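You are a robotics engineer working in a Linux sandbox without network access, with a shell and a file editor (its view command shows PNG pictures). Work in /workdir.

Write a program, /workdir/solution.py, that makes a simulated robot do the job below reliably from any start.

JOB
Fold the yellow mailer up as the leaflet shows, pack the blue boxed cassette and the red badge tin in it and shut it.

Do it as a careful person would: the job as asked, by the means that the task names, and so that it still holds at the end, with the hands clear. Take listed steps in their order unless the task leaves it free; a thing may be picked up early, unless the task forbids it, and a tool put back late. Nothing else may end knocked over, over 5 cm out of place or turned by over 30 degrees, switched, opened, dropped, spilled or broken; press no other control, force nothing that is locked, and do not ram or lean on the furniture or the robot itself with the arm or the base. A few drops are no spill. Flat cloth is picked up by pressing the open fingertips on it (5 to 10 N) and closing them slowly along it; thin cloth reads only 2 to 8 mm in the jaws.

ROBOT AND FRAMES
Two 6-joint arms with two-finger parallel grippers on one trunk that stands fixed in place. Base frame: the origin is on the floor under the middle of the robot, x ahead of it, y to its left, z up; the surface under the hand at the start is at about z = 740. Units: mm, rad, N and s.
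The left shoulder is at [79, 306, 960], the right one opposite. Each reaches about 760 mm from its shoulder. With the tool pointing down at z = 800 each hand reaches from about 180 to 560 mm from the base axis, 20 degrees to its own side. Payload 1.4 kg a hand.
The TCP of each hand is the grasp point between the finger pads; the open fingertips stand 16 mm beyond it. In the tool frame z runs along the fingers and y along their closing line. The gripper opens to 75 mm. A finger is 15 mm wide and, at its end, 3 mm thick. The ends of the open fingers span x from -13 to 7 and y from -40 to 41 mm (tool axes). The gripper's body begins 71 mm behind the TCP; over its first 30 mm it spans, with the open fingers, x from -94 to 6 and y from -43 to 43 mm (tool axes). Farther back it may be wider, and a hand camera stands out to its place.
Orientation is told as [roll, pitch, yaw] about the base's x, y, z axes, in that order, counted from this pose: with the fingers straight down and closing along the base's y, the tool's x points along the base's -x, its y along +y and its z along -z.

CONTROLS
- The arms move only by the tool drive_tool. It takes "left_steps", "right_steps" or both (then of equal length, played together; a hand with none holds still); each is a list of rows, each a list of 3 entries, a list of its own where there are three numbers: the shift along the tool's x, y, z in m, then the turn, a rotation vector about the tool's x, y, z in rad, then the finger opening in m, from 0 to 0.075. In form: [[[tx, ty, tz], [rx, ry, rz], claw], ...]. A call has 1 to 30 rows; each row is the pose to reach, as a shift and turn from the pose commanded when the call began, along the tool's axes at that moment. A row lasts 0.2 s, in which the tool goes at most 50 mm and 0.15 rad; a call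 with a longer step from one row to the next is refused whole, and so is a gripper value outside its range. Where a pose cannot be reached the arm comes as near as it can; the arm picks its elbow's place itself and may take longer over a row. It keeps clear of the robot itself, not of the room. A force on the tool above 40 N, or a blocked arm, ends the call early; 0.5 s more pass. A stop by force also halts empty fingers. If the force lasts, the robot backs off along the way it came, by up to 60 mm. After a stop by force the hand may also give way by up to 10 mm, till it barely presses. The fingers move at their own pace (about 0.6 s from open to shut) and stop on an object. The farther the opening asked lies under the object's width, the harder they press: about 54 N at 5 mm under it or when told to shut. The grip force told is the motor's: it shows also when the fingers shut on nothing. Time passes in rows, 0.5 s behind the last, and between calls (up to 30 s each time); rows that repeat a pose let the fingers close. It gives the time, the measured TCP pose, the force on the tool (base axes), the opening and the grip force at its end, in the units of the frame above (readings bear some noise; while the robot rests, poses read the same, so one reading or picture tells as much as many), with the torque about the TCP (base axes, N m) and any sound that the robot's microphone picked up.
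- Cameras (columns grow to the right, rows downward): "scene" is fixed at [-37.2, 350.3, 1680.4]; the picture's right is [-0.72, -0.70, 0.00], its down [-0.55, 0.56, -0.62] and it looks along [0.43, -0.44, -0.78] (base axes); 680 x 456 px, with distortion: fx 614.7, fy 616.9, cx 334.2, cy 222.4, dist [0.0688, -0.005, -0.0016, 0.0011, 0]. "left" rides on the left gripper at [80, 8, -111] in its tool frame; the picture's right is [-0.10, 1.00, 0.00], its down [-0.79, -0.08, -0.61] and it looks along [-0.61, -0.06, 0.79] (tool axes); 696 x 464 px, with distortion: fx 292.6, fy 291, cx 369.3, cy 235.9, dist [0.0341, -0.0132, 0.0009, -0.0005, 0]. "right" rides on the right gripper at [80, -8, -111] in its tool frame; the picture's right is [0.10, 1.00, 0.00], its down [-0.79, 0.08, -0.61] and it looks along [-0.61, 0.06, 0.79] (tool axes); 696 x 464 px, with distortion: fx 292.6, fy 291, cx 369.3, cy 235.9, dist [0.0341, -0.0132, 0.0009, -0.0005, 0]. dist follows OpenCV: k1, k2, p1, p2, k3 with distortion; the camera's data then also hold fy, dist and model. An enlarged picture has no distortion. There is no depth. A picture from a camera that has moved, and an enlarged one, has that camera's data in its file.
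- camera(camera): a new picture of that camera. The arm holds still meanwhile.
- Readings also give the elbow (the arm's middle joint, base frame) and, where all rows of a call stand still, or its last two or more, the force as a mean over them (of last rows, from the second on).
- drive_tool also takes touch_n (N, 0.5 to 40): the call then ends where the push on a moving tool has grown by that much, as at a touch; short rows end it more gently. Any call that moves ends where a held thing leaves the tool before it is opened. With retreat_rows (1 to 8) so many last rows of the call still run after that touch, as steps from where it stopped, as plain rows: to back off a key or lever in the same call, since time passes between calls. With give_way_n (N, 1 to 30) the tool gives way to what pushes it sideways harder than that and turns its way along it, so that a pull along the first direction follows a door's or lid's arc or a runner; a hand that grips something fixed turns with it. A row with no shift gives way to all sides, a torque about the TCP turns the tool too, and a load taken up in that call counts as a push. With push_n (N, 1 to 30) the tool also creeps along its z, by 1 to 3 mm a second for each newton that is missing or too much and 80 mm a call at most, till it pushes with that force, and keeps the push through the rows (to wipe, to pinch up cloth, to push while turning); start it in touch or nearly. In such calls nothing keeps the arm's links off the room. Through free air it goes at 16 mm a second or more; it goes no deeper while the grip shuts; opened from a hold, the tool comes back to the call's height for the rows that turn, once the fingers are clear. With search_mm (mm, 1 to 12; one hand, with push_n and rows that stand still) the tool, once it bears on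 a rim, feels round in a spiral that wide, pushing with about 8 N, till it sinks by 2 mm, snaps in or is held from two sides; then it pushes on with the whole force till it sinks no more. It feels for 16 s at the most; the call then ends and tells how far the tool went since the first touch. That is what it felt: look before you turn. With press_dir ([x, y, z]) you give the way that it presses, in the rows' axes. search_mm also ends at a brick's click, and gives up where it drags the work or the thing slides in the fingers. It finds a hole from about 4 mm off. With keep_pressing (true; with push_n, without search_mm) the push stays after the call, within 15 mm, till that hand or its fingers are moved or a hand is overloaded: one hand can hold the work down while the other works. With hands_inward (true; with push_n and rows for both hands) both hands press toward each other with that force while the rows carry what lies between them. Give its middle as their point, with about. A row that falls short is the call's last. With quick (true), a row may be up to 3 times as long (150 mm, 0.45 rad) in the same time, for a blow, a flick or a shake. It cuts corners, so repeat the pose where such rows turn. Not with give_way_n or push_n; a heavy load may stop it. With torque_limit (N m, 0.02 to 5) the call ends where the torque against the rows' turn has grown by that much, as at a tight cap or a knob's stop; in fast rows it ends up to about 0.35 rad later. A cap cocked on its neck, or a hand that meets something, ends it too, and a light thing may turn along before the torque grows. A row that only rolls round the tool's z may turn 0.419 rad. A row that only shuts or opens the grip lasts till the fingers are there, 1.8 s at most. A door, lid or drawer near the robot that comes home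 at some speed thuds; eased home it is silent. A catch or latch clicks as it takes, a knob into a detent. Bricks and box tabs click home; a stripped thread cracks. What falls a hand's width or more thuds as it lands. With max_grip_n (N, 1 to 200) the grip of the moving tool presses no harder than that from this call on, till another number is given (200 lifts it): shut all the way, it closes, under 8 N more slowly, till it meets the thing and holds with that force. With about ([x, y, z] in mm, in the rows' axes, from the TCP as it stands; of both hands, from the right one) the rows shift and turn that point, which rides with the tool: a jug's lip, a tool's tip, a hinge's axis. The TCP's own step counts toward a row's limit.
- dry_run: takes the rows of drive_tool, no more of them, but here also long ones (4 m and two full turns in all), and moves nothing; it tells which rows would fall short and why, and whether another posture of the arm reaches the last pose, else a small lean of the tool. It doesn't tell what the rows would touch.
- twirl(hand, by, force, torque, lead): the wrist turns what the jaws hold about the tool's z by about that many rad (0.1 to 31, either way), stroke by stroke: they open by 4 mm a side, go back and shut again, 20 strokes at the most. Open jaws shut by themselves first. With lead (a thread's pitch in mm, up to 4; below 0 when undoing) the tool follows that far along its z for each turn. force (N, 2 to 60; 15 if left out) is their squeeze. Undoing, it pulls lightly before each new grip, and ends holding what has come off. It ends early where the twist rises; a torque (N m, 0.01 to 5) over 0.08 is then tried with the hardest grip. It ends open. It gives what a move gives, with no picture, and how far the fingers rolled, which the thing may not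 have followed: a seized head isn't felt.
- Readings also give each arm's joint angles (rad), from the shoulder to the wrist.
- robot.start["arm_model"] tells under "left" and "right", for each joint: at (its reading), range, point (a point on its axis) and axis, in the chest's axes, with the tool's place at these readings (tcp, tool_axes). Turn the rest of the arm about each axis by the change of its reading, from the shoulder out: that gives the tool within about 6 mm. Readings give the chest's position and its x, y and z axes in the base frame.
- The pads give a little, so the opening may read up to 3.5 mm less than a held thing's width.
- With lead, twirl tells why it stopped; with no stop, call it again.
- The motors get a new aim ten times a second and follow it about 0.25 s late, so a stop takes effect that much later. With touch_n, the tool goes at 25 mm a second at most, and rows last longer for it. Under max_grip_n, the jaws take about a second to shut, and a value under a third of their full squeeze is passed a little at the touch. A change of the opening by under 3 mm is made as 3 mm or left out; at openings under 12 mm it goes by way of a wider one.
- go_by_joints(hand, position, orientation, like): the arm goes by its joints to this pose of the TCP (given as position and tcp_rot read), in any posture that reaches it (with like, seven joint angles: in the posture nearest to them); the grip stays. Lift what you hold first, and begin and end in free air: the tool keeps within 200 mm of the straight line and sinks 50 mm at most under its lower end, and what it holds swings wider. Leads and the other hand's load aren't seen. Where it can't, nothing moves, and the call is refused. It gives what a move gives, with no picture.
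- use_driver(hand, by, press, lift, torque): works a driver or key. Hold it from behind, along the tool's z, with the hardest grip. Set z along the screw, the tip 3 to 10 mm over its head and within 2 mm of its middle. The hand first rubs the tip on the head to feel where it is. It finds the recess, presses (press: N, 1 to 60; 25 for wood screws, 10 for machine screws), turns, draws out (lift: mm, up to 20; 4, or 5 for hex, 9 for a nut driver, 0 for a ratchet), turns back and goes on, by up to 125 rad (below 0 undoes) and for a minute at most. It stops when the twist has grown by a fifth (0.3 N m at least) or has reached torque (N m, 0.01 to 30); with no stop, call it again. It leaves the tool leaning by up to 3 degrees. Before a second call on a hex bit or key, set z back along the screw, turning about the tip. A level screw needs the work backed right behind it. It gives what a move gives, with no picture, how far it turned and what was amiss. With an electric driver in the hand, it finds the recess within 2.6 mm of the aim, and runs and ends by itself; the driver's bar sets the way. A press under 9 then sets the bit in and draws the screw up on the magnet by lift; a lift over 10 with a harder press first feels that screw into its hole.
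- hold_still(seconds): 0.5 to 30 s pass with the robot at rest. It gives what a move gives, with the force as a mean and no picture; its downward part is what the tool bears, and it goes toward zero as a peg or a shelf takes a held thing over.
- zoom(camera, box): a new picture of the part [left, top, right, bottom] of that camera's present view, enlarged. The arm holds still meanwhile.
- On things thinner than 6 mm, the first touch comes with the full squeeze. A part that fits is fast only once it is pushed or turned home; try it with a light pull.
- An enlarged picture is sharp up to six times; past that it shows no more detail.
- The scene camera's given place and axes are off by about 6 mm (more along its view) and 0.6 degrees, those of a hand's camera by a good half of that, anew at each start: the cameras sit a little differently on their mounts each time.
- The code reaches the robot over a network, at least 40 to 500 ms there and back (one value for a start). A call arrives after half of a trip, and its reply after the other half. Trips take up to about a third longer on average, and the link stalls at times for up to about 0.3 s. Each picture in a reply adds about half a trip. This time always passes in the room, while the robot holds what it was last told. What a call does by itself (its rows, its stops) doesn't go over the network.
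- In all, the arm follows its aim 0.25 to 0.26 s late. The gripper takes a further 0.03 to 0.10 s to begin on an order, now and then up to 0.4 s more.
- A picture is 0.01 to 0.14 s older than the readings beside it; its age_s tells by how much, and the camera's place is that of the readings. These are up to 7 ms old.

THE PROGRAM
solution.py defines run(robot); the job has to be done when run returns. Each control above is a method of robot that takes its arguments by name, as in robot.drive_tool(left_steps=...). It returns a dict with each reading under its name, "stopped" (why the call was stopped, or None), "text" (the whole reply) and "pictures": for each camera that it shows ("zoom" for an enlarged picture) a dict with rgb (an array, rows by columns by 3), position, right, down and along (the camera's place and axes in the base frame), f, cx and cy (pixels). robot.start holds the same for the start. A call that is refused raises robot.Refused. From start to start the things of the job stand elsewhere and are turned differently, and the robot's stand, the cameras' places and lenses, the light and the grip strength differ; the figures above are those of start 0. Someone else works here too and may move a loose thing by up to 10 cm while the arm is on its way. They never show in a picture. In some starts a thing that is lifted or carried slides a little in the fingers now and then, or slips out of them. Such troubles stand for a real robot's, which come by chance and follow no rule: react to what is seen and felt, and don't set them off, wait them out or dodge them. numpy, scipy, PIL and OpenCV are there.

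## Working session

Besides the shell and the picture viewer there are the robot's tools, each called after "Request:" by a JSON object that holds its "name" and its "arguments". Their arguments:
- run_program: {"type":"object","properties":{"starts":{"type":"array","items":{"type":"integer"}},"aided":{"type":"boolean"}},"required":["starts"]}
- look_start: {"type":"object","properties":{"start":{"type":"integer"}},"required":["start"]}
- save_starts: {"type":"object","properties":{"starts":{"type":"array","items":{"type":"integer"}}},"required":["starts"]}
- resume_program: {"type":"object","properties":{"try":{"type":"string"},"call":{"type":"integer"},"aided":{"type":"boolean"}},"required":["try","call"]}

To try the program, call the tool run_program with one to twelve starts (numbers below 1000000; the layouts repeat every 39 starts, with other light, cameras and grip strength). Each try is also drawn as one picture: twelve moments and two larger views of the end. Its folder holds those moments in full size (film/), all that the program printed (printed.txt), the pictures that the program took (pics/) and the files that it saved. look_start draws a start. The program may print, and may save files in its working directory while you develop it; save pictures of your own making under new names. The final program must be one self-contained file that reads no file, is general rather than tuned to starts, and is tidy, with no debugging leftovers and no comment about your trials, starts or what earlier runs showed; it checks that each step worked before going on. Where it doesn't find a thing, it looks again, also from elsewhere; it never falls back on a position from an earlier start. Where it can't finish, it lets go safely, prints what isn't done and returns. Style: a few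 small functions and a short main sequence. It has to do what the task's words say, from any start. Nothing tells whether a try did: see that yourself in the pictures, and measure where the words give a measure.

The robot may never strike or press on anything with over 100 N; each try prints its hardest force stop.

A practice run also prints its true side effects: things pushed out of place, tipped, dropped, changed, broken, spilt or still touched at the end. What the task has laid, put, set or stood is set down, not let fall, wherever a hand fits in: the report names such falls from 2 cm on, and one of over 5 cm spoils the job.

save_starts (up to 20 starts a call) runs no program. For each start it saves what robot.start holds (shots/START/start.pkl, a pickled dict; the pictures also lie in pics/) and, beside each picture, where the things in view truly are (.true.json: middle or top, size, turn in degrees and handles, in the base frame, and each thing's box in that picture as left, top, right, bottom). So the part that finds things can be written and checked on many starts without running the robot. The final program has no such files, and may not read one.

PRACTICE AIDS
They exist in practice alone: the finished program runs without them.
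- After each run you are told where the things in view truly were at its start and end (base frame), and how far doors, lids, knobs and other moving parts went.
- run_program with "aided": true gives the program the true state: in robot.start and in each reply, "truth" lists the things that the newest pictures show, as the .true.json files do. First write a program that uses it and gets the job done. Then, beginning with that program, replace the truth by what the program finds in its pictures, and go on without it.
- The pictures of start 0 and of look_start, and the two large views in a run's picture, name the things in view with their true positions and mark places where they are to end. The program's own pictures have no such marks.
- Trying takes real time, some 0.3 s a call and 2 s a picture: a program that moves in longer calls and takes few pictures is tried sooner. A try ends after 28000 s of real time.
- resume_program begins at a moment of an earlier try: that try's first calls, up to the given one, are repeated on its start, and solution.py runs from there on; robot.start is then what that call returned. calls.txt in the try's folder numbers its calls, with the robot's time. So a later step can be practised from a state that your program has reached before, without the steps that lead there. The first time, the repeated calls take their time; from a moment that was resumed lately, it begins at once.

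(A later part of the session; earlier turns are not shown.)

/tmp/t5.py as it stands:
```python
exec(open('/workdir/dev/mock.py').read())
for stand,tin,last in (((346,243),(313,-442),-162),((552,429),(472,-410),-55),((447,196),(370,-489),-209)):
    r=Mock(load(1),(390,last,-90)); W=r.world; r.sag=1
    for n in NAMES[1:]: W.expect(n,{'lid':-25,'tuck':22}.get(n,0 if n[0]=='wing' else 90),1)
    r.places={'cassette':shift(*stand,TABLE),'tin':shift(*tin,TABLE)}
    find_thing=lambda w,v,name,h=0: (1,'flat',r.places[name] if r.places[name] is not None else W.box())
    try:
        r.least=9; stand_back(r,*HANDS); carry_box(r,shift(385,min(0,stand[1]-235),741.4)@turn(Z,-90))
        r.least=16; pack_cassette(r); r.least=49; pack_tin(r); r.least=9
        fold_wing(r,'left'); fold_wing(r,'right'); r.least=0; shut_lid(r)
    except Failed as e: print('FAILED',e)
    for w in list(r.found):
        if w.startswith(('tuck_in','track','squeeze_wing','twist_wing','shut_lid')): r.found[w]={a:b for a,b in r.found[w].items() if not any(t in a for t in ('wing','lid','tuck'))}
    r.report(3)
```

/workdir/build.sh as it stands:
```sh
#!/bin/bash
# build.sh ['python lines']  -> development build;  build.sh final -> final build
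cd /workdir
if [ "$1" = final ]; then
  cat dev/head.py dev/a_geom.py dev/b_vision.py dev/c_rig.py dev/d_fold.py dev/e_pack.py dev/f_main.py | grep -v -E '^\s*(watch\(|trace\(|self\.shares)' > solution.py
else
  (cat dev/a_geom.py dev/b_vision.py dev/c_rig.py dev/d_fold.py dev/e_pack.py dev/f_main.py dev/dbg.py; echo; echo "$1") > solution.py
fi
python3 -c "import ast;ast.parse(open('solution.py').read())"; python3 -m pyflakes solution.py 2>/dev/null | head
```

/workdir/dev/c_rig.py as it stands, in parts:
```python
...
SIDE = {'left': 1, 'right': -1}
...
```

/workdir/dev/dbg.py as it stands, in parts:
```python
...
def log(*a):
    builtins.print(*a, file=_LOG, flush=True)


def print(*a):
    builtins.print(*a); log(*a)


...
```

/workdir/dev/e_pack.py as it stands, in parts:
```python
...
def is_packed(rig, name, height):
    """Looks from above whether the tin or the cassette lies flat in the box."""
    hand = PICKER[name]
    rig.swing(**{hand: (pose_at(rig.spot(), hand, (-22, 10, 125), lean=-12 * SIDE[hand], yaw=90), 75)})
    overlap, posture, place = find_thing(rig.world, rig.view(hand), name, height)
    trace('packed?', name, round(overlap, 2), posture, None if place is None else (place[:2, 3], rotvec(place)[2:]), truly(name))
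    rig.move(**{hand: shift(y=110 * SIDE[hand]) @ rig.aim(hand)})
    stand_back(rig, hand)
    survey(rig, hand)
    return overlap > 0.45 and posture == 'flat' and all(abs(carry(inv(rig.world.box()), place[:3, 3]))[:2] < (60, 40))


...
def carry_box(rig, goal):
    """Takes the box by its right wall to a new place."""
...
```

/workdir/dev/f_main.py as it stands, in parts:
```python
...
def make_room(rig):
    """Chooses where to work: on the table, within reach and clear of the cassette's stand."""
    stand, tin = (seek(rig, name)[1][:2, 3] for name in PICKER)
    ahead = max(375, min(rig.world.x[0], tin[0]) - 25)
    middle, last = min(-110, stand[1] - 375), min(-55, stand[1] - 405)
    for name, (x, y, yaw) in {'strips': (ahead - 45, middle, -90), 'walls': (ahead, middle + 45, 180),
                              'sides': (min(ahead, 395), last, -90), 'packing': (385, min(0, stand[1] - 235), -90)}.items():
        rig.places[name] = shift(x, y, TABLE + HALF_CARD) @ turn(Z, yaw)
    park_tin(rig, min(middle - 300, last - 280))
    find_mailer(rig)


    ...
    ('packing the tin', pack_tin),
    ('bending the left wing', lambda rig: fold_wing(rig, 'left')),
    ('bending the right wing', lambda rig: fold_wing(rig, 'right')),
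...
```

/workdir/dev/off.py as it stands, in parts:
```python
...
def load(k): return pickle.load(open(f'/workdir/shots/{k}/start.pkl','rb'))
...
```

```bash
cd /workdir; python3 -c "
import pickle
L=pickle.load(open('/tmp/lay.pkl','rb'))
for k,v in (L.items() if hasattr(L,'items') else enumerate(L)): print(k,v)
" | cut -c1-200 | head -24
```

```text
0 (0, [363.0, -133.0, -58.0], [447.0, 196.0, 783.0], [370.0, -445.0, 749.0])
1 (1, [380.0, -99.0, -87.0], [346.0, 243.0, 783.0], [313.0, -359.0, 749.0])
2 (2, [376.0, 76.0, -71.0], [451.0, 380.0, 783.0], [403.0, -278.0, 749.0])
3 (3, [367.0, 29.0, -87.0], [410.0, 371.0, 783.0], [366.0, -248.0, 749.0])
4 (4, [367.0, -10.0, -101.0], [406.0, 311.0, 783.0], [371.0, -336.0, 749.0])
5 (5, [405.0, -147.0, -15.0], [447.0, 256.0, 783.0], [368.0, -365.0, 749.0])
6 (6, [462.0, -41.0, -73.0], [520.0, 282.0, 783.0], [484.0, -416.0, 749.0])
7 (7, [464.0, 51.0, -108.0], [552.0, 429.0, 783.0], [472.0, -216.0, 749.0])
8 (8, [365.0, -71.0, -120.0], [392.0, 234.0, 783.0], [362.0, -399.0, 749.0])
9 (9, [363.0, 49.0, -86.0], [443.0, 321.0, 783.0], [386.0, -299.0, 749.0])
10 (10, [455.0, -43.0, -44.0], [530.0, 365.0, 783.0], [460.0, -258.0, 749.0])
11 (11, [430.0, 15.0, -125.0], [484.0, 333.0, 783.0], [458.0, -343.0, 749.0])
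12 (12, [349.0, 81.0, -126.0], [390.0, 349.0, 783.0], [408.0, -276.0, 749.0])
13 (13, [407.0, 22.0, -157.0], [438.0, 248.0, 783.0], [407.0, -373.0, 749.0])
14 (14, [394.0, -43.0, -81.0], [457.0, 252.0, 783.0], [470.0, -392.0, 749.0])
15 (15, [406.0, -122.0, 36.0], [392.0, 268.0, 783.0], [368.0, -374.0, 749.0])
16 (16, [447.0, 15.0, -74.0], [453.0, 312.0, 783.0], [429.0, -327.0, 749.0])
17 (17, [438.0, 22.0, 37.0], [420.0, 410.0, 783.0], [420.0, -220.0, 749.0])
18 (18, [389.0, -47.0, -106.0], [413.0, 271.0, 783.0], [386.0, -360.0, 749.0])
19 (19, [392.0, 98.0, -156.0], [422.0, 346.0, 783.0], [379.0, -292.0, 749.0])
```

```bash
cd /workdir; python3 - <<'EOF'
s=open('dev/e_pack.py').read()
s=s.replace("lean=-12 * SIDE[hand], yaw=90","lean=-12, yaw=90")
open('dev/e_pack.py','w').write(s)
s=open('dev/f_main.py').read()
s=s.replace("""'sides': (min(ahead, 395), last, -90), 'packing': (385, min(0, stand[1] - 235), -90)}.items():""","""'sides': (min(ahead, 395), last, -90), 'packing': (385, min(0, stand[1] - 235), -90),
                              'lid': (385, 0, -90)}.items():""")
s=s.replace("""    ('bending the left wing',""","""    ('moving the box to the middle', lambda rig: carry_box(rig, rig.places['lid'])),
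    ('bending the left wing',""")
open('dev/f_main.py','w').write(s)
EOF
./build.sh; python3 /tmp/t5.py | grep -v "J5=-[4-7]" | tail -8
```

```text
twist_wing:169<fold_wing:210 ARMS hand-hand=115
track:128<tuck_in:267 r:finger/back=3 ARMS hand-fore=144
let_up:53<shut_lid:283 l:finger/tuck=9 l:body/tuck=6
time 301.90000000000003 pics 16
FAILED the right hand cannot reach [ 464. -209.  856.]
carry_box:94 r:finger/topR=5 r:finger/innerR=5 r:finger/front earL=5 r:finger/topL=5 r:finger/innerL=5
twist_wing:169<fold_wing:210 ARMS hand-hand=113
time 169.20000000000002 pics 9
```

Request:
{"name": "run_program", "arguments": {"starts": [0,1,2,5,7,13], "aided": true}}

```text
start 0: the program ran to its end; ended at 1193 s after 617 calls; force stops 0; side effects: none; picture: runs/056_start0/film.png
truly, at the start (base frame, mm): yellow mailer middle [363.0, -133.0, 741.0], turned -58.0 degrees; blue boxed cassette middle [447.0, 196.0, 783.0], turned -91.0 degrees; yellow mailer inside top [367.0, -130.0, 743.0], turned -58.0 degrees; red badge tin middle [370.0, -445.0, 749.0], turned -152.0 degrees; yellow mailer right front ear middle [347.0, -264.0, 741.0], turned to -0.0 degrees (shut 90.0, open 0.0); yellow mailer right wall top middle [441.0, -258.0, 741.0], turned to 0.0 degrees (shut 90.0, open 0.0); yellow mailer right outer wall middle [423.0, -229.0, 741.0], turned to -0.0 degrees (shut 90.0, open 0.0); yellow mailer right inner wall middle [459.0, -286.0, 741.0], turned to 0.0 degrees (shut 90.0, open 0.0); yellow mailer front wall middle [292.0, -177.0, 741.0], turned to 0.0 degrees (shut 90.0, open 0.0); yellow mailer right back ear middle [489.0, -177.0, 741.0], turned to 0.0 degrees (shut 90.0, open 0.0); cassette stand middle [447.0, 196.0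, 750.0], turned -91.0 degrees; yellow mailer left front ear middle [238.0, -88.0, 741.0], turned to -0.0 degrees (shut 90.0, open 0.0); yellow mailer back wall middle [435.0, -88.0, 741.0], turned to -0.0 degrees (shut 90.0, open 0.0); yellow mailer left outer wall middle [303.0, -36.0, 741.0], turned to -0.0 degrees (shut 90.0, open 0.0); yellow mailer right lid wing middle [556.0, -124.0, 741.0], turned to 0.0 degrees (shut 90.0, open 0.0); order slip middle [520.0, 680.0, 880.0], its own corners [[415.0, 754.0, 880.0], [415.0, 606.0, 880.0], [625.0, 606.0, 880.0], [625.0, 754.0, 880.0]], 99% lying open
truly, at the end (base frame, mm): yellow mailer middle [422.0, -240.0, 741.0], turned -83.0 degrees; blue boxed cassette middle [447.0, 196.0, 783.0], turned -91.0 degrees; yellow mailer inside top [426.0, -240.0, 743.0], turned -83.0 degrees; red badge tin middle [318.0, -480.0, 749.0], turned -150.0 degrees; yellow mailer left inner wall middle [411.0, -149.0, 803.0], turned to 82.3 degrees (shut 90.0, open 0.0); yellow mailer left wall top middle [408.0, -120.0, 793.0], turned to 33.7 degrees (shut 90.0, open 0.0); yellow mailer right wall top middle [431.0, -320.0, 803.0], turned to 84.1 degrees (shut 90.0, open 0.0); yellow mailer left front ear middle [382.0, -164.0, 771.0], turned to 87.9 degrees (shut 90.0, open 0.0); yellow mailer left outer wall middle [410.0, -139.0, 766.0], turned to 51.9 degrees (shut 90.0, open 0.0); yellow mailer right front ear middle [401.0, -324.0, 771.0], turned to 89.5 degrees (shut 90.0, open 0.0); yellow mailer left back ear middle [443.0, -157.0, 771.0], turned to 87.9 degrees (shut 90.0, open 0.0); yellow mailer right inner wall middle [431.0, -316.0, 773.0], turned to 95.2 degrees (shut 90.0, open 0.0); yellow mailer right outer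 wall middle [432.0, -323.0, 772.0], turned to 89.6 degrees (shut 90.0, open 0.0); yellow mailer left lid wing middle [494.0, -137.0, 847.0], turned to -1.4 degrees (shut 90.0, open 0.0); yellow mailer front wall middle [368.0, -247.0, 772.0], turned to 88.8 degrees (shut 90.0, open 0.0); yellow mailer right lid wing middle [516.0, -324.0, 847.0], turned to 1.0 degrees (shut 90.0, open 0.0)
truly, parts that move: yellow mailer right front ear turns from 90 (shut) to 0 (open) degrees: -0 at the start, -30.6 to 157 on the way, 89.5 at the end; yellow mailer right wall top turns from 90 (shut) to 0 (open) degrees: 0 at the start, -0.4 to 87.5 on the way, 84.1 at the end; yellow mailer right outer wall turns from 90 (shut) to 0 (open) degrees: -0 at the start, -0.1 to 90.7 on the way, 89.6 at the end; yellow mailer right inner wall turns from 90 (shut) to 0 (open) degrees: 0 at the start, 0 to 105.2 on the way, 95.2 at the end; yellow mailer front wall turns from 90 (shut) to 0 (open) degrees: 0 at the start, 0 to 147.6 on the way, 88.8 at the end; yellow mailer right back ear turns from 90 (shut) to 0 (open) degrees: 0 at the start, -68 to 161.1 on the way, 89.5 at the end; yellow mailer left front ear turns from 90 (shut) to 0 (open) degrees: -0 at the start, -30.6 to 156.8 on the way, 87.9 at the end; yellow mailer back wall turns from 90 (shut) to 0 (open) degrees: -0 at the start, -0 to 151.4 on the way, 88.7 at the end
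Stopped: the left hand cannot reach [ 401. -167.  755.]. Not done: rolling the left wall

start 1: the program ran to its end; ended at 1168 s after 630 calls; force stops 0; side effects: none; picture: runs/056_start1/film.png
truly, at the start (base frame, mm): yellow mailer middle [380.0, -99.0, 741.0], turned -87.0 degrees; blue boxed cassette middle [346.0, 243.0, 783.0], turned -89.0 degrees; yellow mailer inside top [384.0, -98.0, 743.0], turned -87.0 degrees; red badge tin middle [313.0, -359.0, 749.0], turned 164.0 degrees; yellow mailer left front ear middle [290.0, 0.0, 741.0], turned to -0.0 degrees (shut 90.0, open 0.0); yellow mailer left wall top middle [371.0, 49.0, 741.0], turned to 0.0 degrees (shut 90.0, open 0.0); yellow mailer left inner wall middle [369.0, 82.0, 741.0], turned to 0.0 degrees (shut 90.0, open 0.0); yellow mailer left outer wall middle [373.0, 15.0, 741.0], turned to -0.0 degrees (shut 90.0, open 0.0); yellow mailer right front ear middle [303.0, -207.0, 741.0], turned to -0.0 degrees (shut 90.0, open 0.0); yellow mailer right outer wall middle [387.0, -213.0, 741.0], turned to -0.0 degrees (shut 90.0, open 0.0); yellow mailer right wall top middle [389.0, -246.0, 741.0], turned to 0.0 degrees (shut 90.0, open 0.0); yellow mailer front wall middle [296.0, -104.0, 741.0], turned to 0.0 degrees (shut 90.0, open 0.0); yellow mailer right inner wall middle [391.0, -280.0, 741.0], turned to 0.0 degrees (shut 90.0, open 0.0); yellow mailer left back ear middle [456.0, 10.0, 741.0], turned to 0.0 degrees (shut 90.0, open 0.0); yellow mailer right back ear middle [469.0, -197.0, 741.0], turned to 0.0 degrees (shut 90.0, open 0.0); cassette stand middle [346.0, 243.0, 750.0], turned -89.0 degrees
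truly, at the end (base frame, mm): yellow mailer middle [400.0, -157.0, 741.0], turned -96.0 degrees; blue boxed cassette middle [346.0, 243.0, 783.0], turned -89.0 degrees; yellow mailer inside top [404.0, -157.0, 743.0], turned -96.0 degrees; yellow mailer left front ear middle [377.0, -75.0, 772.0], turned to 91.3 degrees (shut 90.0, open 0.0); yellow mailer left back ear middle [440.0, -81.0, 772.0], turned to 91.5 degrees (shut 90.0, open 0.0); yellow mailer left outer wall middle [413.0, -44.0, 742.0], turned to 0.0 degrees (shut 90.0, open 0.0); yellow mailer left lid wing middle [495.0, -72.0, 847.0], turned to -0.8 degrees (shut 90.0, open 0.0); yellow mailer front wall middle [345.0, -151.0, 772.0], turned to 86.4 degrees (shut 90.0, open 0.0); yellow mailer left wall top middle [416.0, -10.0, 742.0], turned to 0.0 degrees (shut 90.0, open 0.0); yellow mailer right inner wall middle [390.0, -250.0, 802.0], turned to 83.2 degrees (shut 90.0, open 0.0); yellow mailer right lid wing middle [474.0, -260.0, 848.0], turned to 1.1 degrees (shut 90.0, open 0.0); yellow mailer back wall middle [456.0, -163.0, 772.0], turned to 87.1 degrees (shut 90.0, open 0.0); yellow mailer lid middle [485.0, -166.0, 847.0], turned to -28.8 degrees (shut 90.0, open 0.0); yellow mailer left inner wall middle [419.0, 21.0, 753.0], turned to 23.3 degrees (shut 90.0, open 0.0); yellow mailer right wall top middle [387.0, -279.0, 792.0], turned to 33.5 degrees (shut 90.0, open 0.0); yellow mailer tuck flap middle [516.0, -169.0, 918.0], turned to 22.8 degrees (shut 90.0, open 0.0)
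truly, parts that move: yellow mailer left front ear turns from 90 (shut) to 0 (open) degrees: -0 at the start, -21.8 to 152.8 on the way, 91.3 at the end; yellow mailer left wall top turns from 90 (shut) to 0 (open) degrees: 0 at the start, 0 to 5.7 on the way, 0 at the end; yellow mailer left inner wall turns from 90 (shut) to 0 (open) degrees: 0 at the start, -0.1 to 57.4 on the way, 23.3 at the end; yellow mailer left outer wall turns from 90 (shut) to 0 (open) degrees: -0 at the start, -0.1 to 1.5 on the way, 0 at the end; yellow mailer right front ear turns from 90 (shut) to 0 (open) degrees: -0 at the start, -21.8 to 161.2 on the way, 94.9 at the end; yellow mailer right outer wall turns from 90 (shut) to 0 (open) degrees: -0 at the start, -0.1 to 90.7 on the way, 50.6 at the end; yellow mailer right wall top turns from 90 (shut) to 0 (open) degrees: 0 at the start, -1 to 59.9 on the way, 33.5 at the end; yellow mailer front wall turns from 90 (shut) to 0 (open) degrees: 0 at the start, 0 to 144.2 on the way, 86.4 at the end
Stopped: the tabs do not click into their slots. Not done: rolling the right wall

start 2: the program ran to its end; ended at 1122 s after 588 calls; force stops 2, the hardest at 43 N; side effects: none; picture: runs/056_start2/film.png
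truly, at the start (base frame, mm): yellow mailer middle [376.0, 76.0, 741.0], turned -71.0 degrees; blue boxed cassette middle [451.0, 380.0, 783.0], turned -90.0 degrees; yellow mailer inside top [380.0, 77.0, 743.0], turned -71.0 degrees; red badge tin middle [403.0, -278.0, 749.0], turned 153.0 degrees; yellow mailer left front ear middle [264.0, 148.0, 741.0], turned to -0.0 degrees (shut 90.0, open 0.0); yellow mailer left outer wall middle [339.0, 184.0, 741.0], turned to -0.0 degrees (shut 90.0, open 0.0); yellow mailer left wall top middle [329.0, 216.0, 741.0], turned to 0.0 degrees (shut 90.0, open 0.0); yellow mailer left inner wall middle [318.0, 248.0, 741.0], turned to 0.0 degrees (shut 90.0, open 0.0); yellow mailer front wall middle [296.0, 49.0, 741.0], turned to 0.0 degrees (shut 90.0, open 0.0); yellow mailer left back ear middle [422.0, 201.0, 741.0], turned to 0.0 degrees (shut 90.0, open 0.0); yellow mailer right front ear middle [330.0, -49.0, 741.0], turned to -0.0 degrees (shut 90.0, open 0.0); yellow mailer back wall middle [456.0, 103.0, 741.0], turned to -0.0 degrees (shut 90.0, open 0.0); yellow mailer right outer wall middle [412.0, -32.0, 741.0], turned to -0.0 degrees (shut 90.0, open 0.0); yellow mailer right wall top middle [423.0, -64.0, 741.0], turned to 0.0 degrees (shut 90.0, open 0.0); yellow mailer left lid wing middle [505.0, 219.0, 741.0], turned to 0.0 degrees (shut 90.0, open 0.0); yellow mailer right inner wall middle [433.0, -96.0, 741.0], turned to 0.0 degrees (shut 90.0, open 0.0)
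truly, at the end (base frame, mm): yellow mailer middle [412.0, -51.0, 741.0], turned -88.0 degrees; blue boxed cassette middle [451.0, 380.0, 783.0], turned -90.0 degrees; yellow mailer inside top [416.0, -51.0, 743.0], turned -88.0 degrees; yellow mailer left front ear middle [377.0, 28.0, 772.0], turned to 89.1 degrees (shut 90.0, open 0.0); yellow mailer left back ear middle [442.0, 29.0, 773.0], turned to 90.7 degrees (shut 90.0, open 0.0); yellow mailer left lid wing middle [494.0, 46.0, 848.0], turned to -1.3 degrees (shut 90.0, open 0.0); yellow mailer left outer wall middle [408.0, 63.0, 742.0], turned to 0.0 degrees (shut 90.0, open 0.0); yellow mailer front wall middle [356.0, -53.0, 772.0], turned to 86.8 degrees (shut 90.0, open 0.0); yellow mailer right inner wall middle [414.0, -144.0, 803.0], turned to 80.8 degrees (shut 90.0, open 0.0); yellow mailer right lid wing middle [499.0, -143.0, 849.0], turned to 1.0 degrees (shut 90.0, open 0.0); yellow mailer left wall top middle [407.0, 97.0, 742.0], turned to 0.1 degrees (shut 90.0, open 0.0); yellow mailer tuck flap middle [503.0, -48.0, 914.0], turned to 71.3 degrees (shut 90.0, open 0.0); yellow mailer lid middle [496.0, -49.0, 848.0], turned to -23.0 degrees (shut 90.0, open 0.0); yellow mailer back wall middle [468.0, -49.0, 772.0], turned to 84.5 degrees (shut 90.0, open 0.0); yellow mailer right wall top middle [415.0, -173.0, 793.0], turned to 34.2 degrees (shut 90.0, open 0.0); yellow mailer left inner wall middle [406.0, 128.0, 753.0], turned to 21.8 degrees (shut 90.0, open 0.0)
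truly, parts that move: yellow mailer left front ear turns from 90 (shut) to 0 (open) degrees: -0 at the start, -23.3 to 154.4 on the way, 89.1 at the end; yellow mailer left outer wall turns from 90 (shut) to 0 (open) degrees: -0 at the start, -0.1 to 2.1 on the way, 0 at the end; yellow mailer left wall top turns from 90 (shut) to 0 (open) degrees: 0 at the start, -0.6 to 5.7 on the way, 0.1 at the end; yellow mailer left inner wall turns from 90 (shut) to 0 (open) degrees: 0 at the start, 0 to 54.5 on the way, 21.8 at the end; yellow mailer front wall turns from 90 (shut) to 0 (open) degrees: 0 at the start, 0 to 144.8 on the way, 86.8 at the end; yellow mailer left back ear turns from 90 (shut) to 0 (open) degrees: 0 at the start, -49.7 to 153.6 on the way, 90.7 at the end; yellow mailer right front ear turns from 90 (shut) to 0 (open) degrees: -0 at the start, -23.3 to 159.7 on the way, 94.8 at the end; yellow mailer back wall turns from 90 (shut) to 0 (open) degrees: -0 at the start, -0 to 152.1 on the way, 84.5 at the end
Stopped: the tabs do not click into their slots. Not done: rolling the right wall

start 5: the program ran to its end; ended at 1222 s after 675 calls; force stops 0; side effects: none; picture: runs/056_start5/film.png
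truly, at the start (base frame, mm): yellow mailer middle [405.0, -147.0, 741.0], turned -15.0 degrees; blue boxed cassette middle [447.0, 256.0, 783.0], turned -90.0 degrees; yellow mailer inside top [406.0, -143.0, 743.0], turned -15.0 degrees; red badge tin middle [368.0, -365.0, 749.0], turned 144.0 degrees; yellow mailer left front ear middle [283.0, -200.0, 741.0], turned to -0.0 degrees (shut 90.0, open 0.0); yellow mailer front wall middle [382.0, -228.0, 741.0], turned to 0.0 degrees (shut 90.0, open 0.0); yellow mailer left outer wall middle [295.0, -117.0, 741.0], turned to -0.0 degrees (shut 90.0, open 0.0); yellow mailer left wall top middle [262.0, -108.0, 741.0], turned to -0.0 degrees (shut 90.0, open 0.0); cassette stand middle [447.0, 256.0, 750.0], turned -90.0 degrees; yellow mailer left inner wall middle [230.0, -100.0, 741.0], turned to -0.0 degrees (shut 90.0, open 0.0); yellow mailer right front ear middle [483.0, -255.0, 741.0], turned to -0.0 degrees (shut 90.0, open 0.0); yellow mailer left back ear middle [326.0, -40.0, 741.0], turned to 0.0 degrees (shut 90.0, open 0.0); yellow mailer back wall middle [427.0, -66.0, 741.0], turned to -0.0 degrees (shut 90.0, open 0.0); yellow mailer right outer wall middle [515.0, -177.0, 741.0], turned to -0.0 degrees (shut 90.0, open 0.0); yellow mailer right wall top middle [547.0, -186.0, 741.0], turned to 0.0 degrees (shut 90.0, open 0.0); order slip middle [520.0, 730.0, 880.0], its own corners [[415.0, 804.0, 880.0], [415.0, 656.0, 880.0], [625.0, 656.0, 880.0], [625.0, 804.0, 880.0]], 99% lying open
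truly, at the end (base frame, mm): yellow mailer middle [395.0, -132.0, 741.0], turned -94.0 degrees; blue boxed cassette middle [447.0, 256.0, 783.0], turned -90.0 degrees; yellow mailer inside top [399.0, -132.0, 743.0], turned -94.0 degrees; red badge tin middle [369.0, -428.0, 749.0], turned 144.0 degrees; yellow mailer left front ear middle [369.0, -50.0, 772.0], turned to 90.2 degrees (shut 90.0, open 0.0); yellow mailer left back ear middle [432.0, -55.0, 771.0], turned to 90.9 degrees (shut 90.0, open 0.0); yellow mailer left lid wing middle [483.0, -44.0, 849.0], turned to -1.2 degrees (shut 90.0, open 0.0); yellow mailer left outer wall middle [404.0, -18.0, 742.0], turned to 0.0 degrees (shut 90.0, open 0.0); yellow mailer front wall middle [339.0, -128.0, 772.0], turned to 87.2 degrees (shut 90.0, open 0.0); yellow mailer right lid wing middle [468.0, -232.0, 849.0], turned to 1.0 degrees (shut 90.0, open 0.0); yellow mailer right inner wall middle [387.0, -226.0, 802.0], turned to 82.9 degrees (shut 90.0, open 0.0); yellow mailer left wall top middle [406.0, 16.0, 742.0], turned to -0.1 degrees (shut 90.0, open 0.0); yellow mailer back wall middle [449.0, -136.0, 772.0], turned to 88.5 degrees (shut 90.0, open 0.0); yellow mailer lid middle [475.0, -138.0, 848.0], turned to -27.3 degrees (shut 90.0, open 0.0); yellow mailer left inner wall middle [409.0, 47.0, 751.0], turned to 18.6 degrees (shut 90.0, open 0.0); yellow mailer right wall top middle [385.0, -255.0, 792.0], turned to 32.6 degrees (shut 90.0, open 0.0)
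truly, parts that move: yellow mailer left front ear turns from 90 (shut) to 0 (open) degrees: -0 at the start, -25.1 to 151.1 on the way, 90.2 at the end; yellow mailer front wall turns from 90 (shut) to 0 (open) degrees: 0 at the start, 0 to 145.4 on the way, 87.2 at the end; yellow mailer left outer wall turns from 90 (shut) to 0 (open) degrees: -0 at the start, -0.1 to 1.6 on the way, 0 at the end; yellow mailer left wall top turns from 90 (shut) to 0 (open) degrees: -0 at the start, -1.4 to 5.6 on the way, -0.1 at the end; yellow mailer left inner wall turns from 90 (shut) to 0 (open) degrees: -0 at the start, -0 to 20.4 on the way, 18.6 at the end; yellow mailer right front ear turns from 90 (shut) to 0 (open) degrees: -0 at the start, -25.1 to 161.7 on the way, 93.4 at the end; yellow mailer left back ear turns from 90 (shut) to 0 (open) degrees: 0 at the start, -53.7 to 154.3 on the way, 90.9 at the end; yellow mailer back wall turns from 90 (shut) to 0 (open) degrees: -0 at the start, -0.1 to 153.4 on the way, 88.5 at the end
Stopped: the tabs do not click into their slots. Not done: rolling the right wall

start 7: the program ran to its end; ended at 1171 s after 653 calls; force stops 1, the hardest at 48 N; side effects: none; picture: runs/056_start7/film.png
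truly, at the start (base frame, mm): yellow mailer middle [464.0, 51.0, 741.0], turned -108.0 degrees; blue boxed cassette middle [552.0, 429.0, 783.0], turned -91.0 degrees; yellow mailer inside top [467.0, 50.0, 743.0], turned -108.0 degrees; red badge tin middle [472.0, -216.0, 749.0], turned -176.0 degrees; yellow mailer right front ear middle [353.0, -22.0, 741.0], turned to -0.0 degrees (shut 90.0, open 0.0); yellow mailer right wall top middle [419.0, -90.0, 741.0], turned to 0.0 degrees (shut 90.0, open 0.0); yellow mailer right inner wall middle [408.0, -121.0, 741.0], turned to 0.0 degrees (shut 90.0, open 0.0); yellow mailer right outer wall middle [429.0, -57.0, 741.0], turned to -0.0 degrees (shut 90.0, open 0.0); yellow mailer front wall middle [383.0, 77.0, 741.0], turned to 0.0 degrees (shut 90.0, open 0.0); yellow mailer right back ear middle [511.0, -73.0, 741.0], turned to 0.0 degrees (shut 90.0, open 0.0); yellow mailer left front ear middle [416.0, 175.0, 741.0], turned to -0.0 degrees (shut 90.0, open 0.0); yellow mailer back wall middle [544.0, 26.0, 741.0], turned to -0.0 degrees (shut 90.0, open 0.0); yellow mailer left outer wall middle [498.0, 160.0, 741.0], turned to -0.0 degrees (shut 90.0, open 0.0); cassette stand middle [552.0, 429.0, 750.0], turned -91.0 degrees; yellow mailer right lid wing middle [595.0, -90.0, 741.0], turned to 0.0 degrees (shut 90.0, open 0.0); yellow mailer left wall top middle [508.0, 192.0, 741.0], turned to 0.0 degrees (shut 90.0, open 0.0)
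truly, at the end (base frame, mm): yellow mailer middle [419.0, -68.0, 741.0], turned -89.0 degrees; blue boxed cassette middle [552.0, 429.0, 783.0], turned -91.0 degrees; yellow mailer inside top [423.0, -68.0, 743.0], turned -89.0 degrees; red badge tin middle [468.0, -418.0, 749.0], turned -177.0 degrees; yellow mailer left front ear middle [386.0, 10.0, 772.0], turned to 90.9 degrees (shut 90.0, open 0.0); yellow mailer left back ear middle [448.0, 15.0, 771.0], turned to 84.4 degrees (shut 90.0, open 0.0); yellow mailer left lid wing middle [498.0, 28.0, 849.0], turned to -1.3 degrees (shut 90.0, open 0.0); yellow mailer left outer wall middle [416.0, 46.0, 742.0], turned to 0.0 degrees (shut 90.0, open 0.0); yellow mailer front wall middle [364.0, -70.0, 772.0], turned to 87.6 degrees (shut 90.0, open 0.0); yellow mailer right lid wing middle [502.0, -161.0, 849.0], turned to 1.1 degrees (shut 90.0, open 0.0); yellow mailer right inner wall middle [421.0, -162.0, 802.0], turned to 83.1 degrees (shut 90.0, open 0.0); yellow mailer left wall top middle [416.0, 80.0, 742.0], turned to -0.0 degrees (shut 90.0, open 0.0); yellow mailer lid middle [499.0, -66.0, 849.0], turned to -26.8 degrees (shut 90.0, open 0.0); yellow mailer back wall middle [474.0, -67.0, 772.0], turned to 88.6 degrees (shut 90.0, open 0.0); yellow mailer left inner wall middle [415.0, 110.0, 753.0], turned to 23.1 degrees (shut 90.0, open 0.0); yellow mailer right wall top middle [422.0, -191.0, 792.0], turned to 33.7 degrees (shut 90.0, open 0.0)
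truly, parts that move: yellow mailer right front ear turns from 90 (shut) to 0 (open) degrees: -0 at the start, -26.9 to 163.9 on the way, 91.8 at the end; yellow mailer right wall top turns from 90 (shut) to 0 (open) degrees: 0 at the start, -0.5 to 60 on the way, 33.7 at the end; yellow mailer right inner wall turns from 90 (shut) to 0 (open) degrees: 0 at the start, 0 to 139.4 on the way, 83.1 at the end; yellow mailer right outer wall turns from 90 (shut) to 0 (open) degrees: -0 at the start, -0.1 to 90.5 on the way, 50.7 at the end; yellow mailer front wall turns from 90 (shut) to 0 (open) degrees: 0 at the start, 0 to 146 on the way, 87.6 at the end; yellow mailer right back ear turns from 90 (shut) to 0 (open) degrees: 0 at the start, -54 to 151.1 on the way, 86.5 at the end; yellow mailer left front ear turns from 90 (shut) to 0 (open) degrees: -0 at the start, -26.9 to 157.1 on the way, 90.9 at the end; yellow mailer back wall turns from 90 (shut) to 0 (open) degrees: -0 at the start, -0.1 to 153.5 on the way, 88.6 at the end
Stopped: the tabs do not click into their slots. Not done: rolling the right wall

start 13: the program ran to its end; ended at 216 s after 154 calls; force stops 4, the hardest at 54 N; side effects: none; picture: runs/056_start13/film.png
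truly, at the start (base frame, mm): yellow mailer middle [407.0, 22.0, 741.0], turned -157.0 degrees; blue boxed cassette middle [438.0, 248.0, 783.0], turned -88.0 degrees; yellow mailer inside top [409.0, 19.0, 743.0], turned -157.0 degrees; red badge tin middle [407.0, -373.0, 749.0], turned -175.0 degrees; yellow mailer right back ear middle [344.0, -95.0, 741.0], turned to 0.0 degrees (shut 90.0, open 0.0); yellow mailer right lid wing middle [386.0, -169.0, 741.0], turned to 0.0 degrees (shut 90.0, open 0.0); yellow mailer right wall top middle [271.0, -35.0, 741.0], turned to 0.0 degrees (shut 90.0, open 0.0); yellow mailer right inner wall middle [240.0, -48.0, 741.0], turned to 0.0 degrees (shut 90.0, open 0.0); yellow mailer right outer wall middle [302.0, -22.0, 741.0], turned to -0.0 degrees (shut 90.0, open 0.0); yellow mailer back wall middle [440.0, -56.0, 741.0], turned to -0.0 degrees (shut 90.0, open 0.0); yellow mailer lid middle [473.0, -132.0, 741.0], turned to -0.0 degrees (shut 90.0, open 0.0); order slip middle [520.0, 730.0, 880.0], its own corners [[415.0, 804.0, 880.0], [415.0, 656.0, 880.0], [625.0, 656.0, 880.0], [625.0, 804.0, 880.0]], 99% lying open; yellow mailer right front ear middle [279.0, 58.0, 741.0], turned to -0.0 degrees (shut 90.0, open 0.0); yellow mailer tuck flap middle [504.0, -205.0, 741.0], turned to -0.0 degrees (shut 90.0, open 0.0); yellow mailer front wall middle [374.0, 100.0, 741.0], turned to 0.0 degrees (shut 90.0, open 0.0); cassette stand middle [438.0, 248.0, 750.0], turned -88.0 degrees
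truly, at the end (base frame, mm): yellow mailer middle [338.0, -122.0, 741.0], turned -121.0 degrees; blue boxed cassette middle [438.0, 248.0, 783.0], turned -88.0 degrees; yellow mailer inside top [342.0, -124.0, 743.0], turned -121.0 degrees; red badge tin middle [407.0, -433.0, 749.0], turned -176.0 degrees; yellow mailer right lid wing middle [433.0, -289.0, 742.0], turned to 0.0 degrees (shut 90.0, open 0.0); yellow mailer back wall middle [411.0, -166.0, 741.0], turned to -0.0 degrees (shut 90.0, open 0.0); yellow mailer left outer wall middle [398.0, -24.0, 742.0], turned to 0.0 degrees (shut 90.0, open 0.0); yellow mailer left back ear middle [463.0, -76.0, 742.0], turned to 0.0 degrees (shut 90.0, open 0.0); yellow mailer tuck flap middle [549.0, -250.0, 742.0], turned to 0.0 degrees (shut 90.0, open 0.0); yellow mailer lid middle [481.0, -209.0, 741.0], turned to 0.0 degrees (shut 90.0, open 0.0); yellow mailer front wall middle [266.0, -78.0, 742.0], turned to 0.0 degrees (shut 90.0, open 0.0); yellow mailer left wall top middle [415.0, 5.0, 742.0], turned to 0.0 degrees (shut 90.0, open 0.0); yellow mailer left front ear middle [321.0, 10.0, 742.0], turned to 0.0 degrees (shut 90.0, open 0.0); yellow mailer right back ear middle [356.0, -253.0, 742.0], turned to 0.1 degrees (shut 90.0, open 0.0); yellow mailer right outer wall middle [279.0, -219.0, 742.0], turned to 0.0 degrees (shut 90.0, open 0.0); yellow mailer left lid wing middle [531.0, -128.0, 742.0], turned to 0.0 degrees (shut 90.0, open 0.0)
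truly, parts that move: yellow mailer right back ear turns from 90 (shut) to 0 (open) degrees: 0 at the start, 0 to 0.1 on the way, 0.1 at the end; yellow mailer right lid wing turns from 90 (shut) to 0 (open) degrees: 0 at the start, 0 to 0.1 on the way, 0 at the end; yellow mailer right wall top turns from 90 (shut) to 0 (open) degrees: 0 at the start, 0 to 0 on the way, -0 at the end; yellow mailer right inner wall turns from 90 (shut) to 0 (open) degrees: 0 at the start, 0 to 0 on the way, 0 at the end; yellow mailer right outer wall turns from 90 (shut) to 0 (open) degrees: -0 at the start, -0 to -0 on the way, 0 at the end; yellow mailer back wall turns from 90 (shut) to 0 (open) degrees: -0 at the start, -0 to -0 on the way, -0 at the end; yellow mailer lid turns from 90 (shut) to 0 (open) degrees: -0 at the start, -0 to -0 on the way, 0 at the end; yellow mailer right front ear turns from 90 (shut) to 0 (open) degrees: -0 at the start, -0 to -0 on the way, 0 at the end
Stopped: stopped in row 3 (right hand): the force on the tool passed its limit at 48 N (the readings are from after the stop); the commanded pose is now the measured one. Not done: lifting the side strips
```

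```bash
cd /workdir; cat > lg <<'EOF'
#!/bin/bash
# lg run:start [from-regex] [width]
r=${1%%:*}; s=${1##*:}; d=$(ls -d runs/${r}_start${s} | tail -n 1)
sed -n "/${2:-.}/,\$p" $d/log.txt | sed -E 's/\[ +/[/g; s/ +/ /g; s/([0-9])\.([] ])/\1\2/g; s/array//g' | cut -c1-${3:-200}
EOF
./lg 056:1
```

```text
[0] STEP finding the things t=0.0
[0] look slr [90] 1s box [373 -101 -86] err [-7 -2 1]
[3] look lr [88] 0s box [372 -97 -86] err [-8 2 1]
[3] calibrated [-0.7 0.5 0.1 3 0.3 -1.3 2 -1.1 2.3 0.3 0.2 0.1] [0.6 -0.4 -0.1 0.8 0.6 2.3 2.2 1.9 1.9 -0.1 -0.1 -0.1]
[6] look lr [89] 0s box [371 -95 -86] err [-9 4 1]
[6] calibrated [-0.8 0.5 0.1 3.4 0.4 -1.3 2.7 -1.4 2.3 0.2 -0.1 -0 ] [0.7 -0.3 0.1 0.9 0.5 2.4 2 1.2 1.6 -0.4 -0.1 -0.1]
[9] look lr [83] 0s box [372 -95 -86] err [-8 4 1]
[9] calibrated [-0.9 0.5 0.1 3.4 0.5 -1.1 2.7 -1.4 2.3 0.3 -0 -0 ] [0.6 -0.3 0.1 1 0.4 2.5 2 1.4 1.6 -0.3 -0.1 -0.1]
[9] STEP making room t=None
[12] seek cassette 0.98 upright (([330.7, 250.4]), ([2])) ([346.0, 243.0, 783.0], -89.0, 90)
[15] seek tin 0.92 flat (([311.5, -353.5]), ([0])) ([313.0, -359.0, 749.0], 164.0, 0)
[18] seek tin 0.92 flat (([311.4, -357.6]), ([0])) ([313.0, -359.0, 749.0], 164.0, 0)
[21] seek tin 0.92 flat (([311 , -358.7]), ([0])) ([313.0, -359.0, 749.0], 164.0, 0)
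[24] closer tin 0.87 (([310.2, -353.8]), ([0])) ([313.0, -359.0, 749.0], 164.0, 0)
[27] grasped r tips [-63 -275 4 -98 -241 4] lead [0 -0 -0] F [-2 0 2] gap 48.6 ('blu', [346.0, 243.0, 783.0], -89.0, 90) ('red', [316.0, -361.0, 749.0], 164.0, 0)
[33] seek tin 0.91 flat (([315.8, -437.3]), ([0])) ([315.0, -435.0, 749.0], 164.0, 0)
[36] look lr [88] 0s box [373 -94 -86] err [-7 5 1]
[36] STEP lifting the side strips t=None
[43] look r [87] 0s box [372 -93 -86] err [-8 6 1]
[49] look r [86] 0s box [337 -143 -85] err [-6 5 1]
[54] look r [90] 0s box [333 -143 -85] err [-9 4 1]
[65] look r [90] 0s box [330 -146 -83] err [-5 4 0] innR 16/16
[68] look r [90] 0s box [330 -147 -83] err [-5 3 0]
[79] look r NOT FOUND [19, 19] 0s box [330 -147 -83] err [19 16 -10] innR 20/40!
[79] PROBLEM the mailer does not look as it should survey:806 < pinch_up:979 < lift_flaps:991 t=None
[87] look lr [90] 0s box [304 -161 -72] err [-7 2 1] innR 40/40
[93] look r [90] 0s box [302 -162 -72] err [-9 3 1]
[99] look r [89] 0s box [323 -154 -72] err [-9 4 1]
[104] turn -18.2 at [203.2 52.7 -1.4]
[113] look r [90] 0s box [316 -139 -92] err [-5 1 0] innR 35/35
[118] look r [90] 0s box [325 -130 -91] err [-8 5 1]
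[123] look r [90] 0s box [326 -130 -91] err [-7 4 1]
[135] look r [92] 0s box [330 -122 -91] err [-9 6 1] innL 25/25
[135] STEP lifting the ends t=None
[141] look r [90] 0s box [330 -123 -91] err [-9 6 1]
[144] turn -29.6 at [141.8 59.7 -1.4]
[153] look r [94] 0s box [323 -107 -109] err [-7 3 0]
[156] turn -39.5 at [109.2 114.2 -1.4]
[166] look r [94] 0s box [329 -75 -135] err [-5 3 -0]
[170] look r [93] 0s box [338 -95 -136] err [-7 6 0]
[175] turn -44.4 at [-72 247.5 -1.4]
[185] look r [90] 0s box [361 -86 -163] err [0 4 1]
[190] turn -16.6 at [-72 247.4 -1.4]
[198] look r [87] 0s box [371 -82 186] err [-1 4 1]
[203] look r [91] 0s box [364 -81 186] err [-8 4 1]
[215] look r [94] 0s box [361 -71 187] err [-10 5 1] front 13/13
[218] look r [94] 0s box [362 -70 187] err [-9 6 1]
[228] look r [92] 0s box [360 -66 185] err [-9 4 1] front 32/33
[231] look r [88] 0s box [360 -64 184] err [-9 6 0]
[241] look r [90] 0s box [368 -73 181] err [-13 7 1] tuck 8/8
[244] look r [95] 0s box [369 -75 181] err [-12 5 1]
[255] look r [94] 0s box [366 -79 181] err [-11 6 1] tuck 30/30
[255] STEP raising the back wall t=None
[261] look r [90] 0s box [367 -83 181] err [-10 6 1]
[273] bent r tips [-27 -7 29 -27 -7 29] lead [11 5 0] F [-4 -8 8] gap 0.0 back=153 lid=-53 tuck=15 beR=-53 beL=-53
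[279] look lr [87] 0s box [371 -82 181] err [-6 8 1] back 86/87 lid -28/-28 tuck 25/22 beR -15/-28! beL -28/-28
[279] STEP raising the front wall t=None
[286] look l [85] 0s box [372 -82 181] err [-5 8 1] beR -15/-28!
[296] bent l tips [-31 10 28 -31 10 28] lead [15 -9 1] F [-5 9 6] gap 0.0 front=144 feR=-22 beR=-28 feL=-22
[303] look lr [81] 0s box [371 -86 181] err [-6 5 1] front 86/86 feR -15/-9 beR -15/-28! feL -9/-9
[303] STEP turning the mailer t=None
[313] look lr [91] 0s box [378 -161 -91] err [-7 6 1] feR -9/-9 beR -28/-28
[313] STEP turning in the left ears t=None
[318] look l [91] 0s box [382 -159 -91] err [-5 4 1]
[323] bent l tips [-36 48 20 -36 48 20] lead [-0 -1 0] F [-0 1 1] gap 0.0 front=78 feL=153
[326] look l [85] 0s box [383 -157 -91] err [-6 4 1] front 79/78 feL 90/91
[332] bent l tips [36 46 20 36 46 20] lead [2 1 -1] F [-2 2 2] gap 0.0 back=78 beL=154
[335] look l [86] 0s box [385 -158 -91] err [-4 3 1] back 78/78 beL 92/92
[339] STEP turning in the right ears t=600.9
[345] look r [85] 0s box [385 -164 -92] err [-8 7 0]
[351] bent r tips [-36 -46 20 -36 -46 20] lead [-4 -1 1] F [3 -1 -3] gap 0.0 feR=161
[354] look r [88] 0s box [388 -163 -90] err [-8 10 2] feR 94/97
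[361] bent r tips [36 -47 19 36 -47 19] lead [-1 -5 -5] F [-1 -0 3] gap 0.0 front=83 beR=166 feL=104
[364] look r [84] 0s box [390 -167 -94] err [-3 9 0] front 77/83! beR 97/99 feL 90/104!
[368] STEP rolling the right wall t=672.4
[385] nipped l tips [3 77 9 3 80 9] lead [-9 0 -13] F [-7 4 17] gap 2.6 front=86 back=93
[386] look r [83] 0s box [385 -165 -94] err [-7 8 1] front 87/86 back 92/93
[393] up r tips [1 -86 46 -0 -58 73] lead [-2 1 -1] F [-1 -8 4] gap 38.4 outR=91 topR=8 innR=78
[398] creased r tips [13 -81 12 10 -54 43] lead [-14 -3 6] F [-11 -8 26] gap 41.3 back=88 feR=89 beR=89 outR=88 topR=4 innR=133
 [400] drive_tool: stopped in row 7 (right hand): the held thing left the tool; the commanded pose is now the measured one | 
[403] squeezed r tips [5 -82 3 5 -72 3] lead [-7 -3 -5] F [-5 -0 15] gap 9.9 back=88 feR=90 beR=90 outR=90 topR=58 innR=121
[410] pressed 0 r tips [5 -77 63 5 -77 63] lead [2 -1 8] F [-9 -1 26] gap 0.0 back=88 beR=92 innR=90
[419] pressed 0 r tips [-21 -77 63 -21 -77 63] lead [3 -0 8] F [-8 -1 22] gap 0.0 back=88 outR=51 innR=90
[427] pressed 0 r tips [26 -78 62 26 -78 62] lead [2 2 8] F [-8 0 25] gap 0.0 back=88 outR=50 innR=90
[429] PROBLEM the tabs do not click into their slots press_home:1188 < roll_side:1169 < roll_right:1210 t=787.3
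[438] look lr [88] 0s box [391 -164 -94] err [-4 5 1] back 88 outR 51/50 topR 47/31! innR 66/83!
[453] nipped l tips [1 78 5 1 81 5] lead [-2 1 -13] F [0 -2 17] gap 2.6 front=92 back=93 topR=30 innR=83
[454] look r [82] 0s box [387 -160 -95] err [-8 8 1] front 92/92 back 92/93 topR 48/30! innR 67/83!
[460] up r tips [-2 -92 40 -2 -63 66] lead [0 7 5] F [-0 -8 2] gap 38.4 outR=80 topR=27 innR=83
[465] creased r tips [4 -83 11 3 -54 42] lead [-6 -2 7] F [-13 -10 28] gap 41.9 front=86 back=88 feR=89 beR=89 outR=86 topR=42 innR=98
[469] squeezed r tips [1 -84 3 1 -74 3] lead [-3 -2 -5] F [-5 1 20] gap 9.9 front=87 back=88 feR=90 beR=90 outR=90 topR=58 innR=120
[476] pressed 0 r tips [0 -79 63 0 -79 63] lead [3 1 7] F [-8 -1 25] gap 0.0 front=86 back=88 feR=91 beR=90 innR=88
[484] pressed 0 r tips [-26 -78 63 -26 -78 63] lead [2 -0 7] F [-6 -1 24] gap 0.0 front=86 back=88 beR=91 outR=51 innR=88
[493] pressed 0 r tips [23 -79 62 23 -79 62] lead [2 2 8] F [-6 0 26] gap 0.0 front=86 back=88 beR=92 outR=50 innR=88
[495] PROBLEM the tabs do not click into their slots press_home:1188 < roll_side:1169 < roll_right:1210 t=910.5
[504] look lr [89] 0s box [391 -158 -95] err [-7 6 1] front 87 back 88 outR 51/50 topR 43/33! innR 72/83!
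[519] nipped l tips [0 79 5 0 82 5] lead [-1 0 -12] F [-4 2 19] gap 2.9 back=92 topR=32 innR=83
[520] look r [84] 0s box [386 -155 -95] err [-8 7 1] back 93/92 topR 43/32! innR 74/83!
[526] up r tips [-1 -94 39 -1 -66 64] lead [-1 9 7] F [-1 -7 2] gap 38.4 outR=73 topR=26 innR=92
[531] creased r tips [5 -84 14 3 -55 43] lead [-6 -1 4] F [-3 -4 5] gap 40.6 front=86 back=88 feR=89 beR=89 outR=86 topR=44 innR=98
 [533] drive_tool: stopped in row 6 (right hand): the held thing left the tool; the commanded pose is now the measured one | 
[536] squeezed r tips [1 -84 4 1 -75 4] lead [-3 -1 -6] F [-5 -1 22] gap 9.3 back=88 feR=90 beR=90 outR=90 topR=60 innR=120
[541] pressed 0 r tips [-2 -80 63 -2 -80 63] lead [2 0 8] F [-8 -1 25] gap 0.0 back=88 feR=90 beR=89 innR=87
[550] pressed 0 r tips [-25 -79 63 -25 -79 63] lead [3 0 7] F [-7 -1 25] gap 0.0 back=88 feR=93 innR=87
[556] pressed 0 r tips [21 -81 62 21 -81 62] lead [2 2 8] F [-10 -1 25] gap 0.0 back=88 outR=51 innR=87
[558] PROBLEM the tabs do not click into their slots press_home:1188 < roll_side:1169 < roll_right:1210 t=1030.9
[567] look lr [89] 0s box [392 -157 -95] err [-5 5 1] back 87 outR 51/50 topR 41/34! innR 76/83!
[582] nipped l tips [-0 80 7 -0 82 7] lead [-0 0 -14] F [-3 2 18] gap 2.6 back=93 topR=33 innR=83
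[583] look r [76, 27] 0s box [387 -153 -95] err [-8 8 1] back 92/93 topR 41/33!
[589] up r tips [0 -94 40 0 -65 66] lead [-2 9 5] F [-2 -11 4] gap 38.4 feR=94 outR=67 topR=26 innR=90
 [592] drive_tool: stopped in row 22 (right hand): the held thing left the tool; the commanded pose is now the measured one | 
[595] creased r tips [2 -80 14 0 -52 45] lead [-3 -5 4] F [-9 -6 21] gap 40.6 back=88 feR=89 beR=89 outR=86 topR=43 innR=97
 [597] drive_tool: stopped in row 6 (right hand): the held thing left the tool; the commanded pose is now the measured one | 
[600] squeezed r tips [0 -80 3 0 -71 3] lead [-2 -5 -5] F [-7 1 19] gap 9.3 back=88 feR=90 outR=90 topR=60 innR=120
[606] pressed 0 r tips [-1 -75 63 -1 -75 63] lead [2 -1 7] F [-8 -1 25] gap 0.0 back=88 feR=92 innR=87
[615] pressed 0 r tips [-26 -76 63 -26 -76 63] lead [3 0 8] F [-7 -0 22] gap 0.0 back=88 feR=94 innR=87
[622] pressed 0 r tips [21 -76 62 21 -76 62] lead [2 1 8] F [-9 -2 26] gap 0.0 back=88 outR=51 innR=87
[624] PROBLEM the tabs do not click into their slots press_home:1188 < roll_side:1169 < roll_right:1210 t=1158.1
Stopped: the tabs do not click into their slots. Not done: rolling the right wall
```

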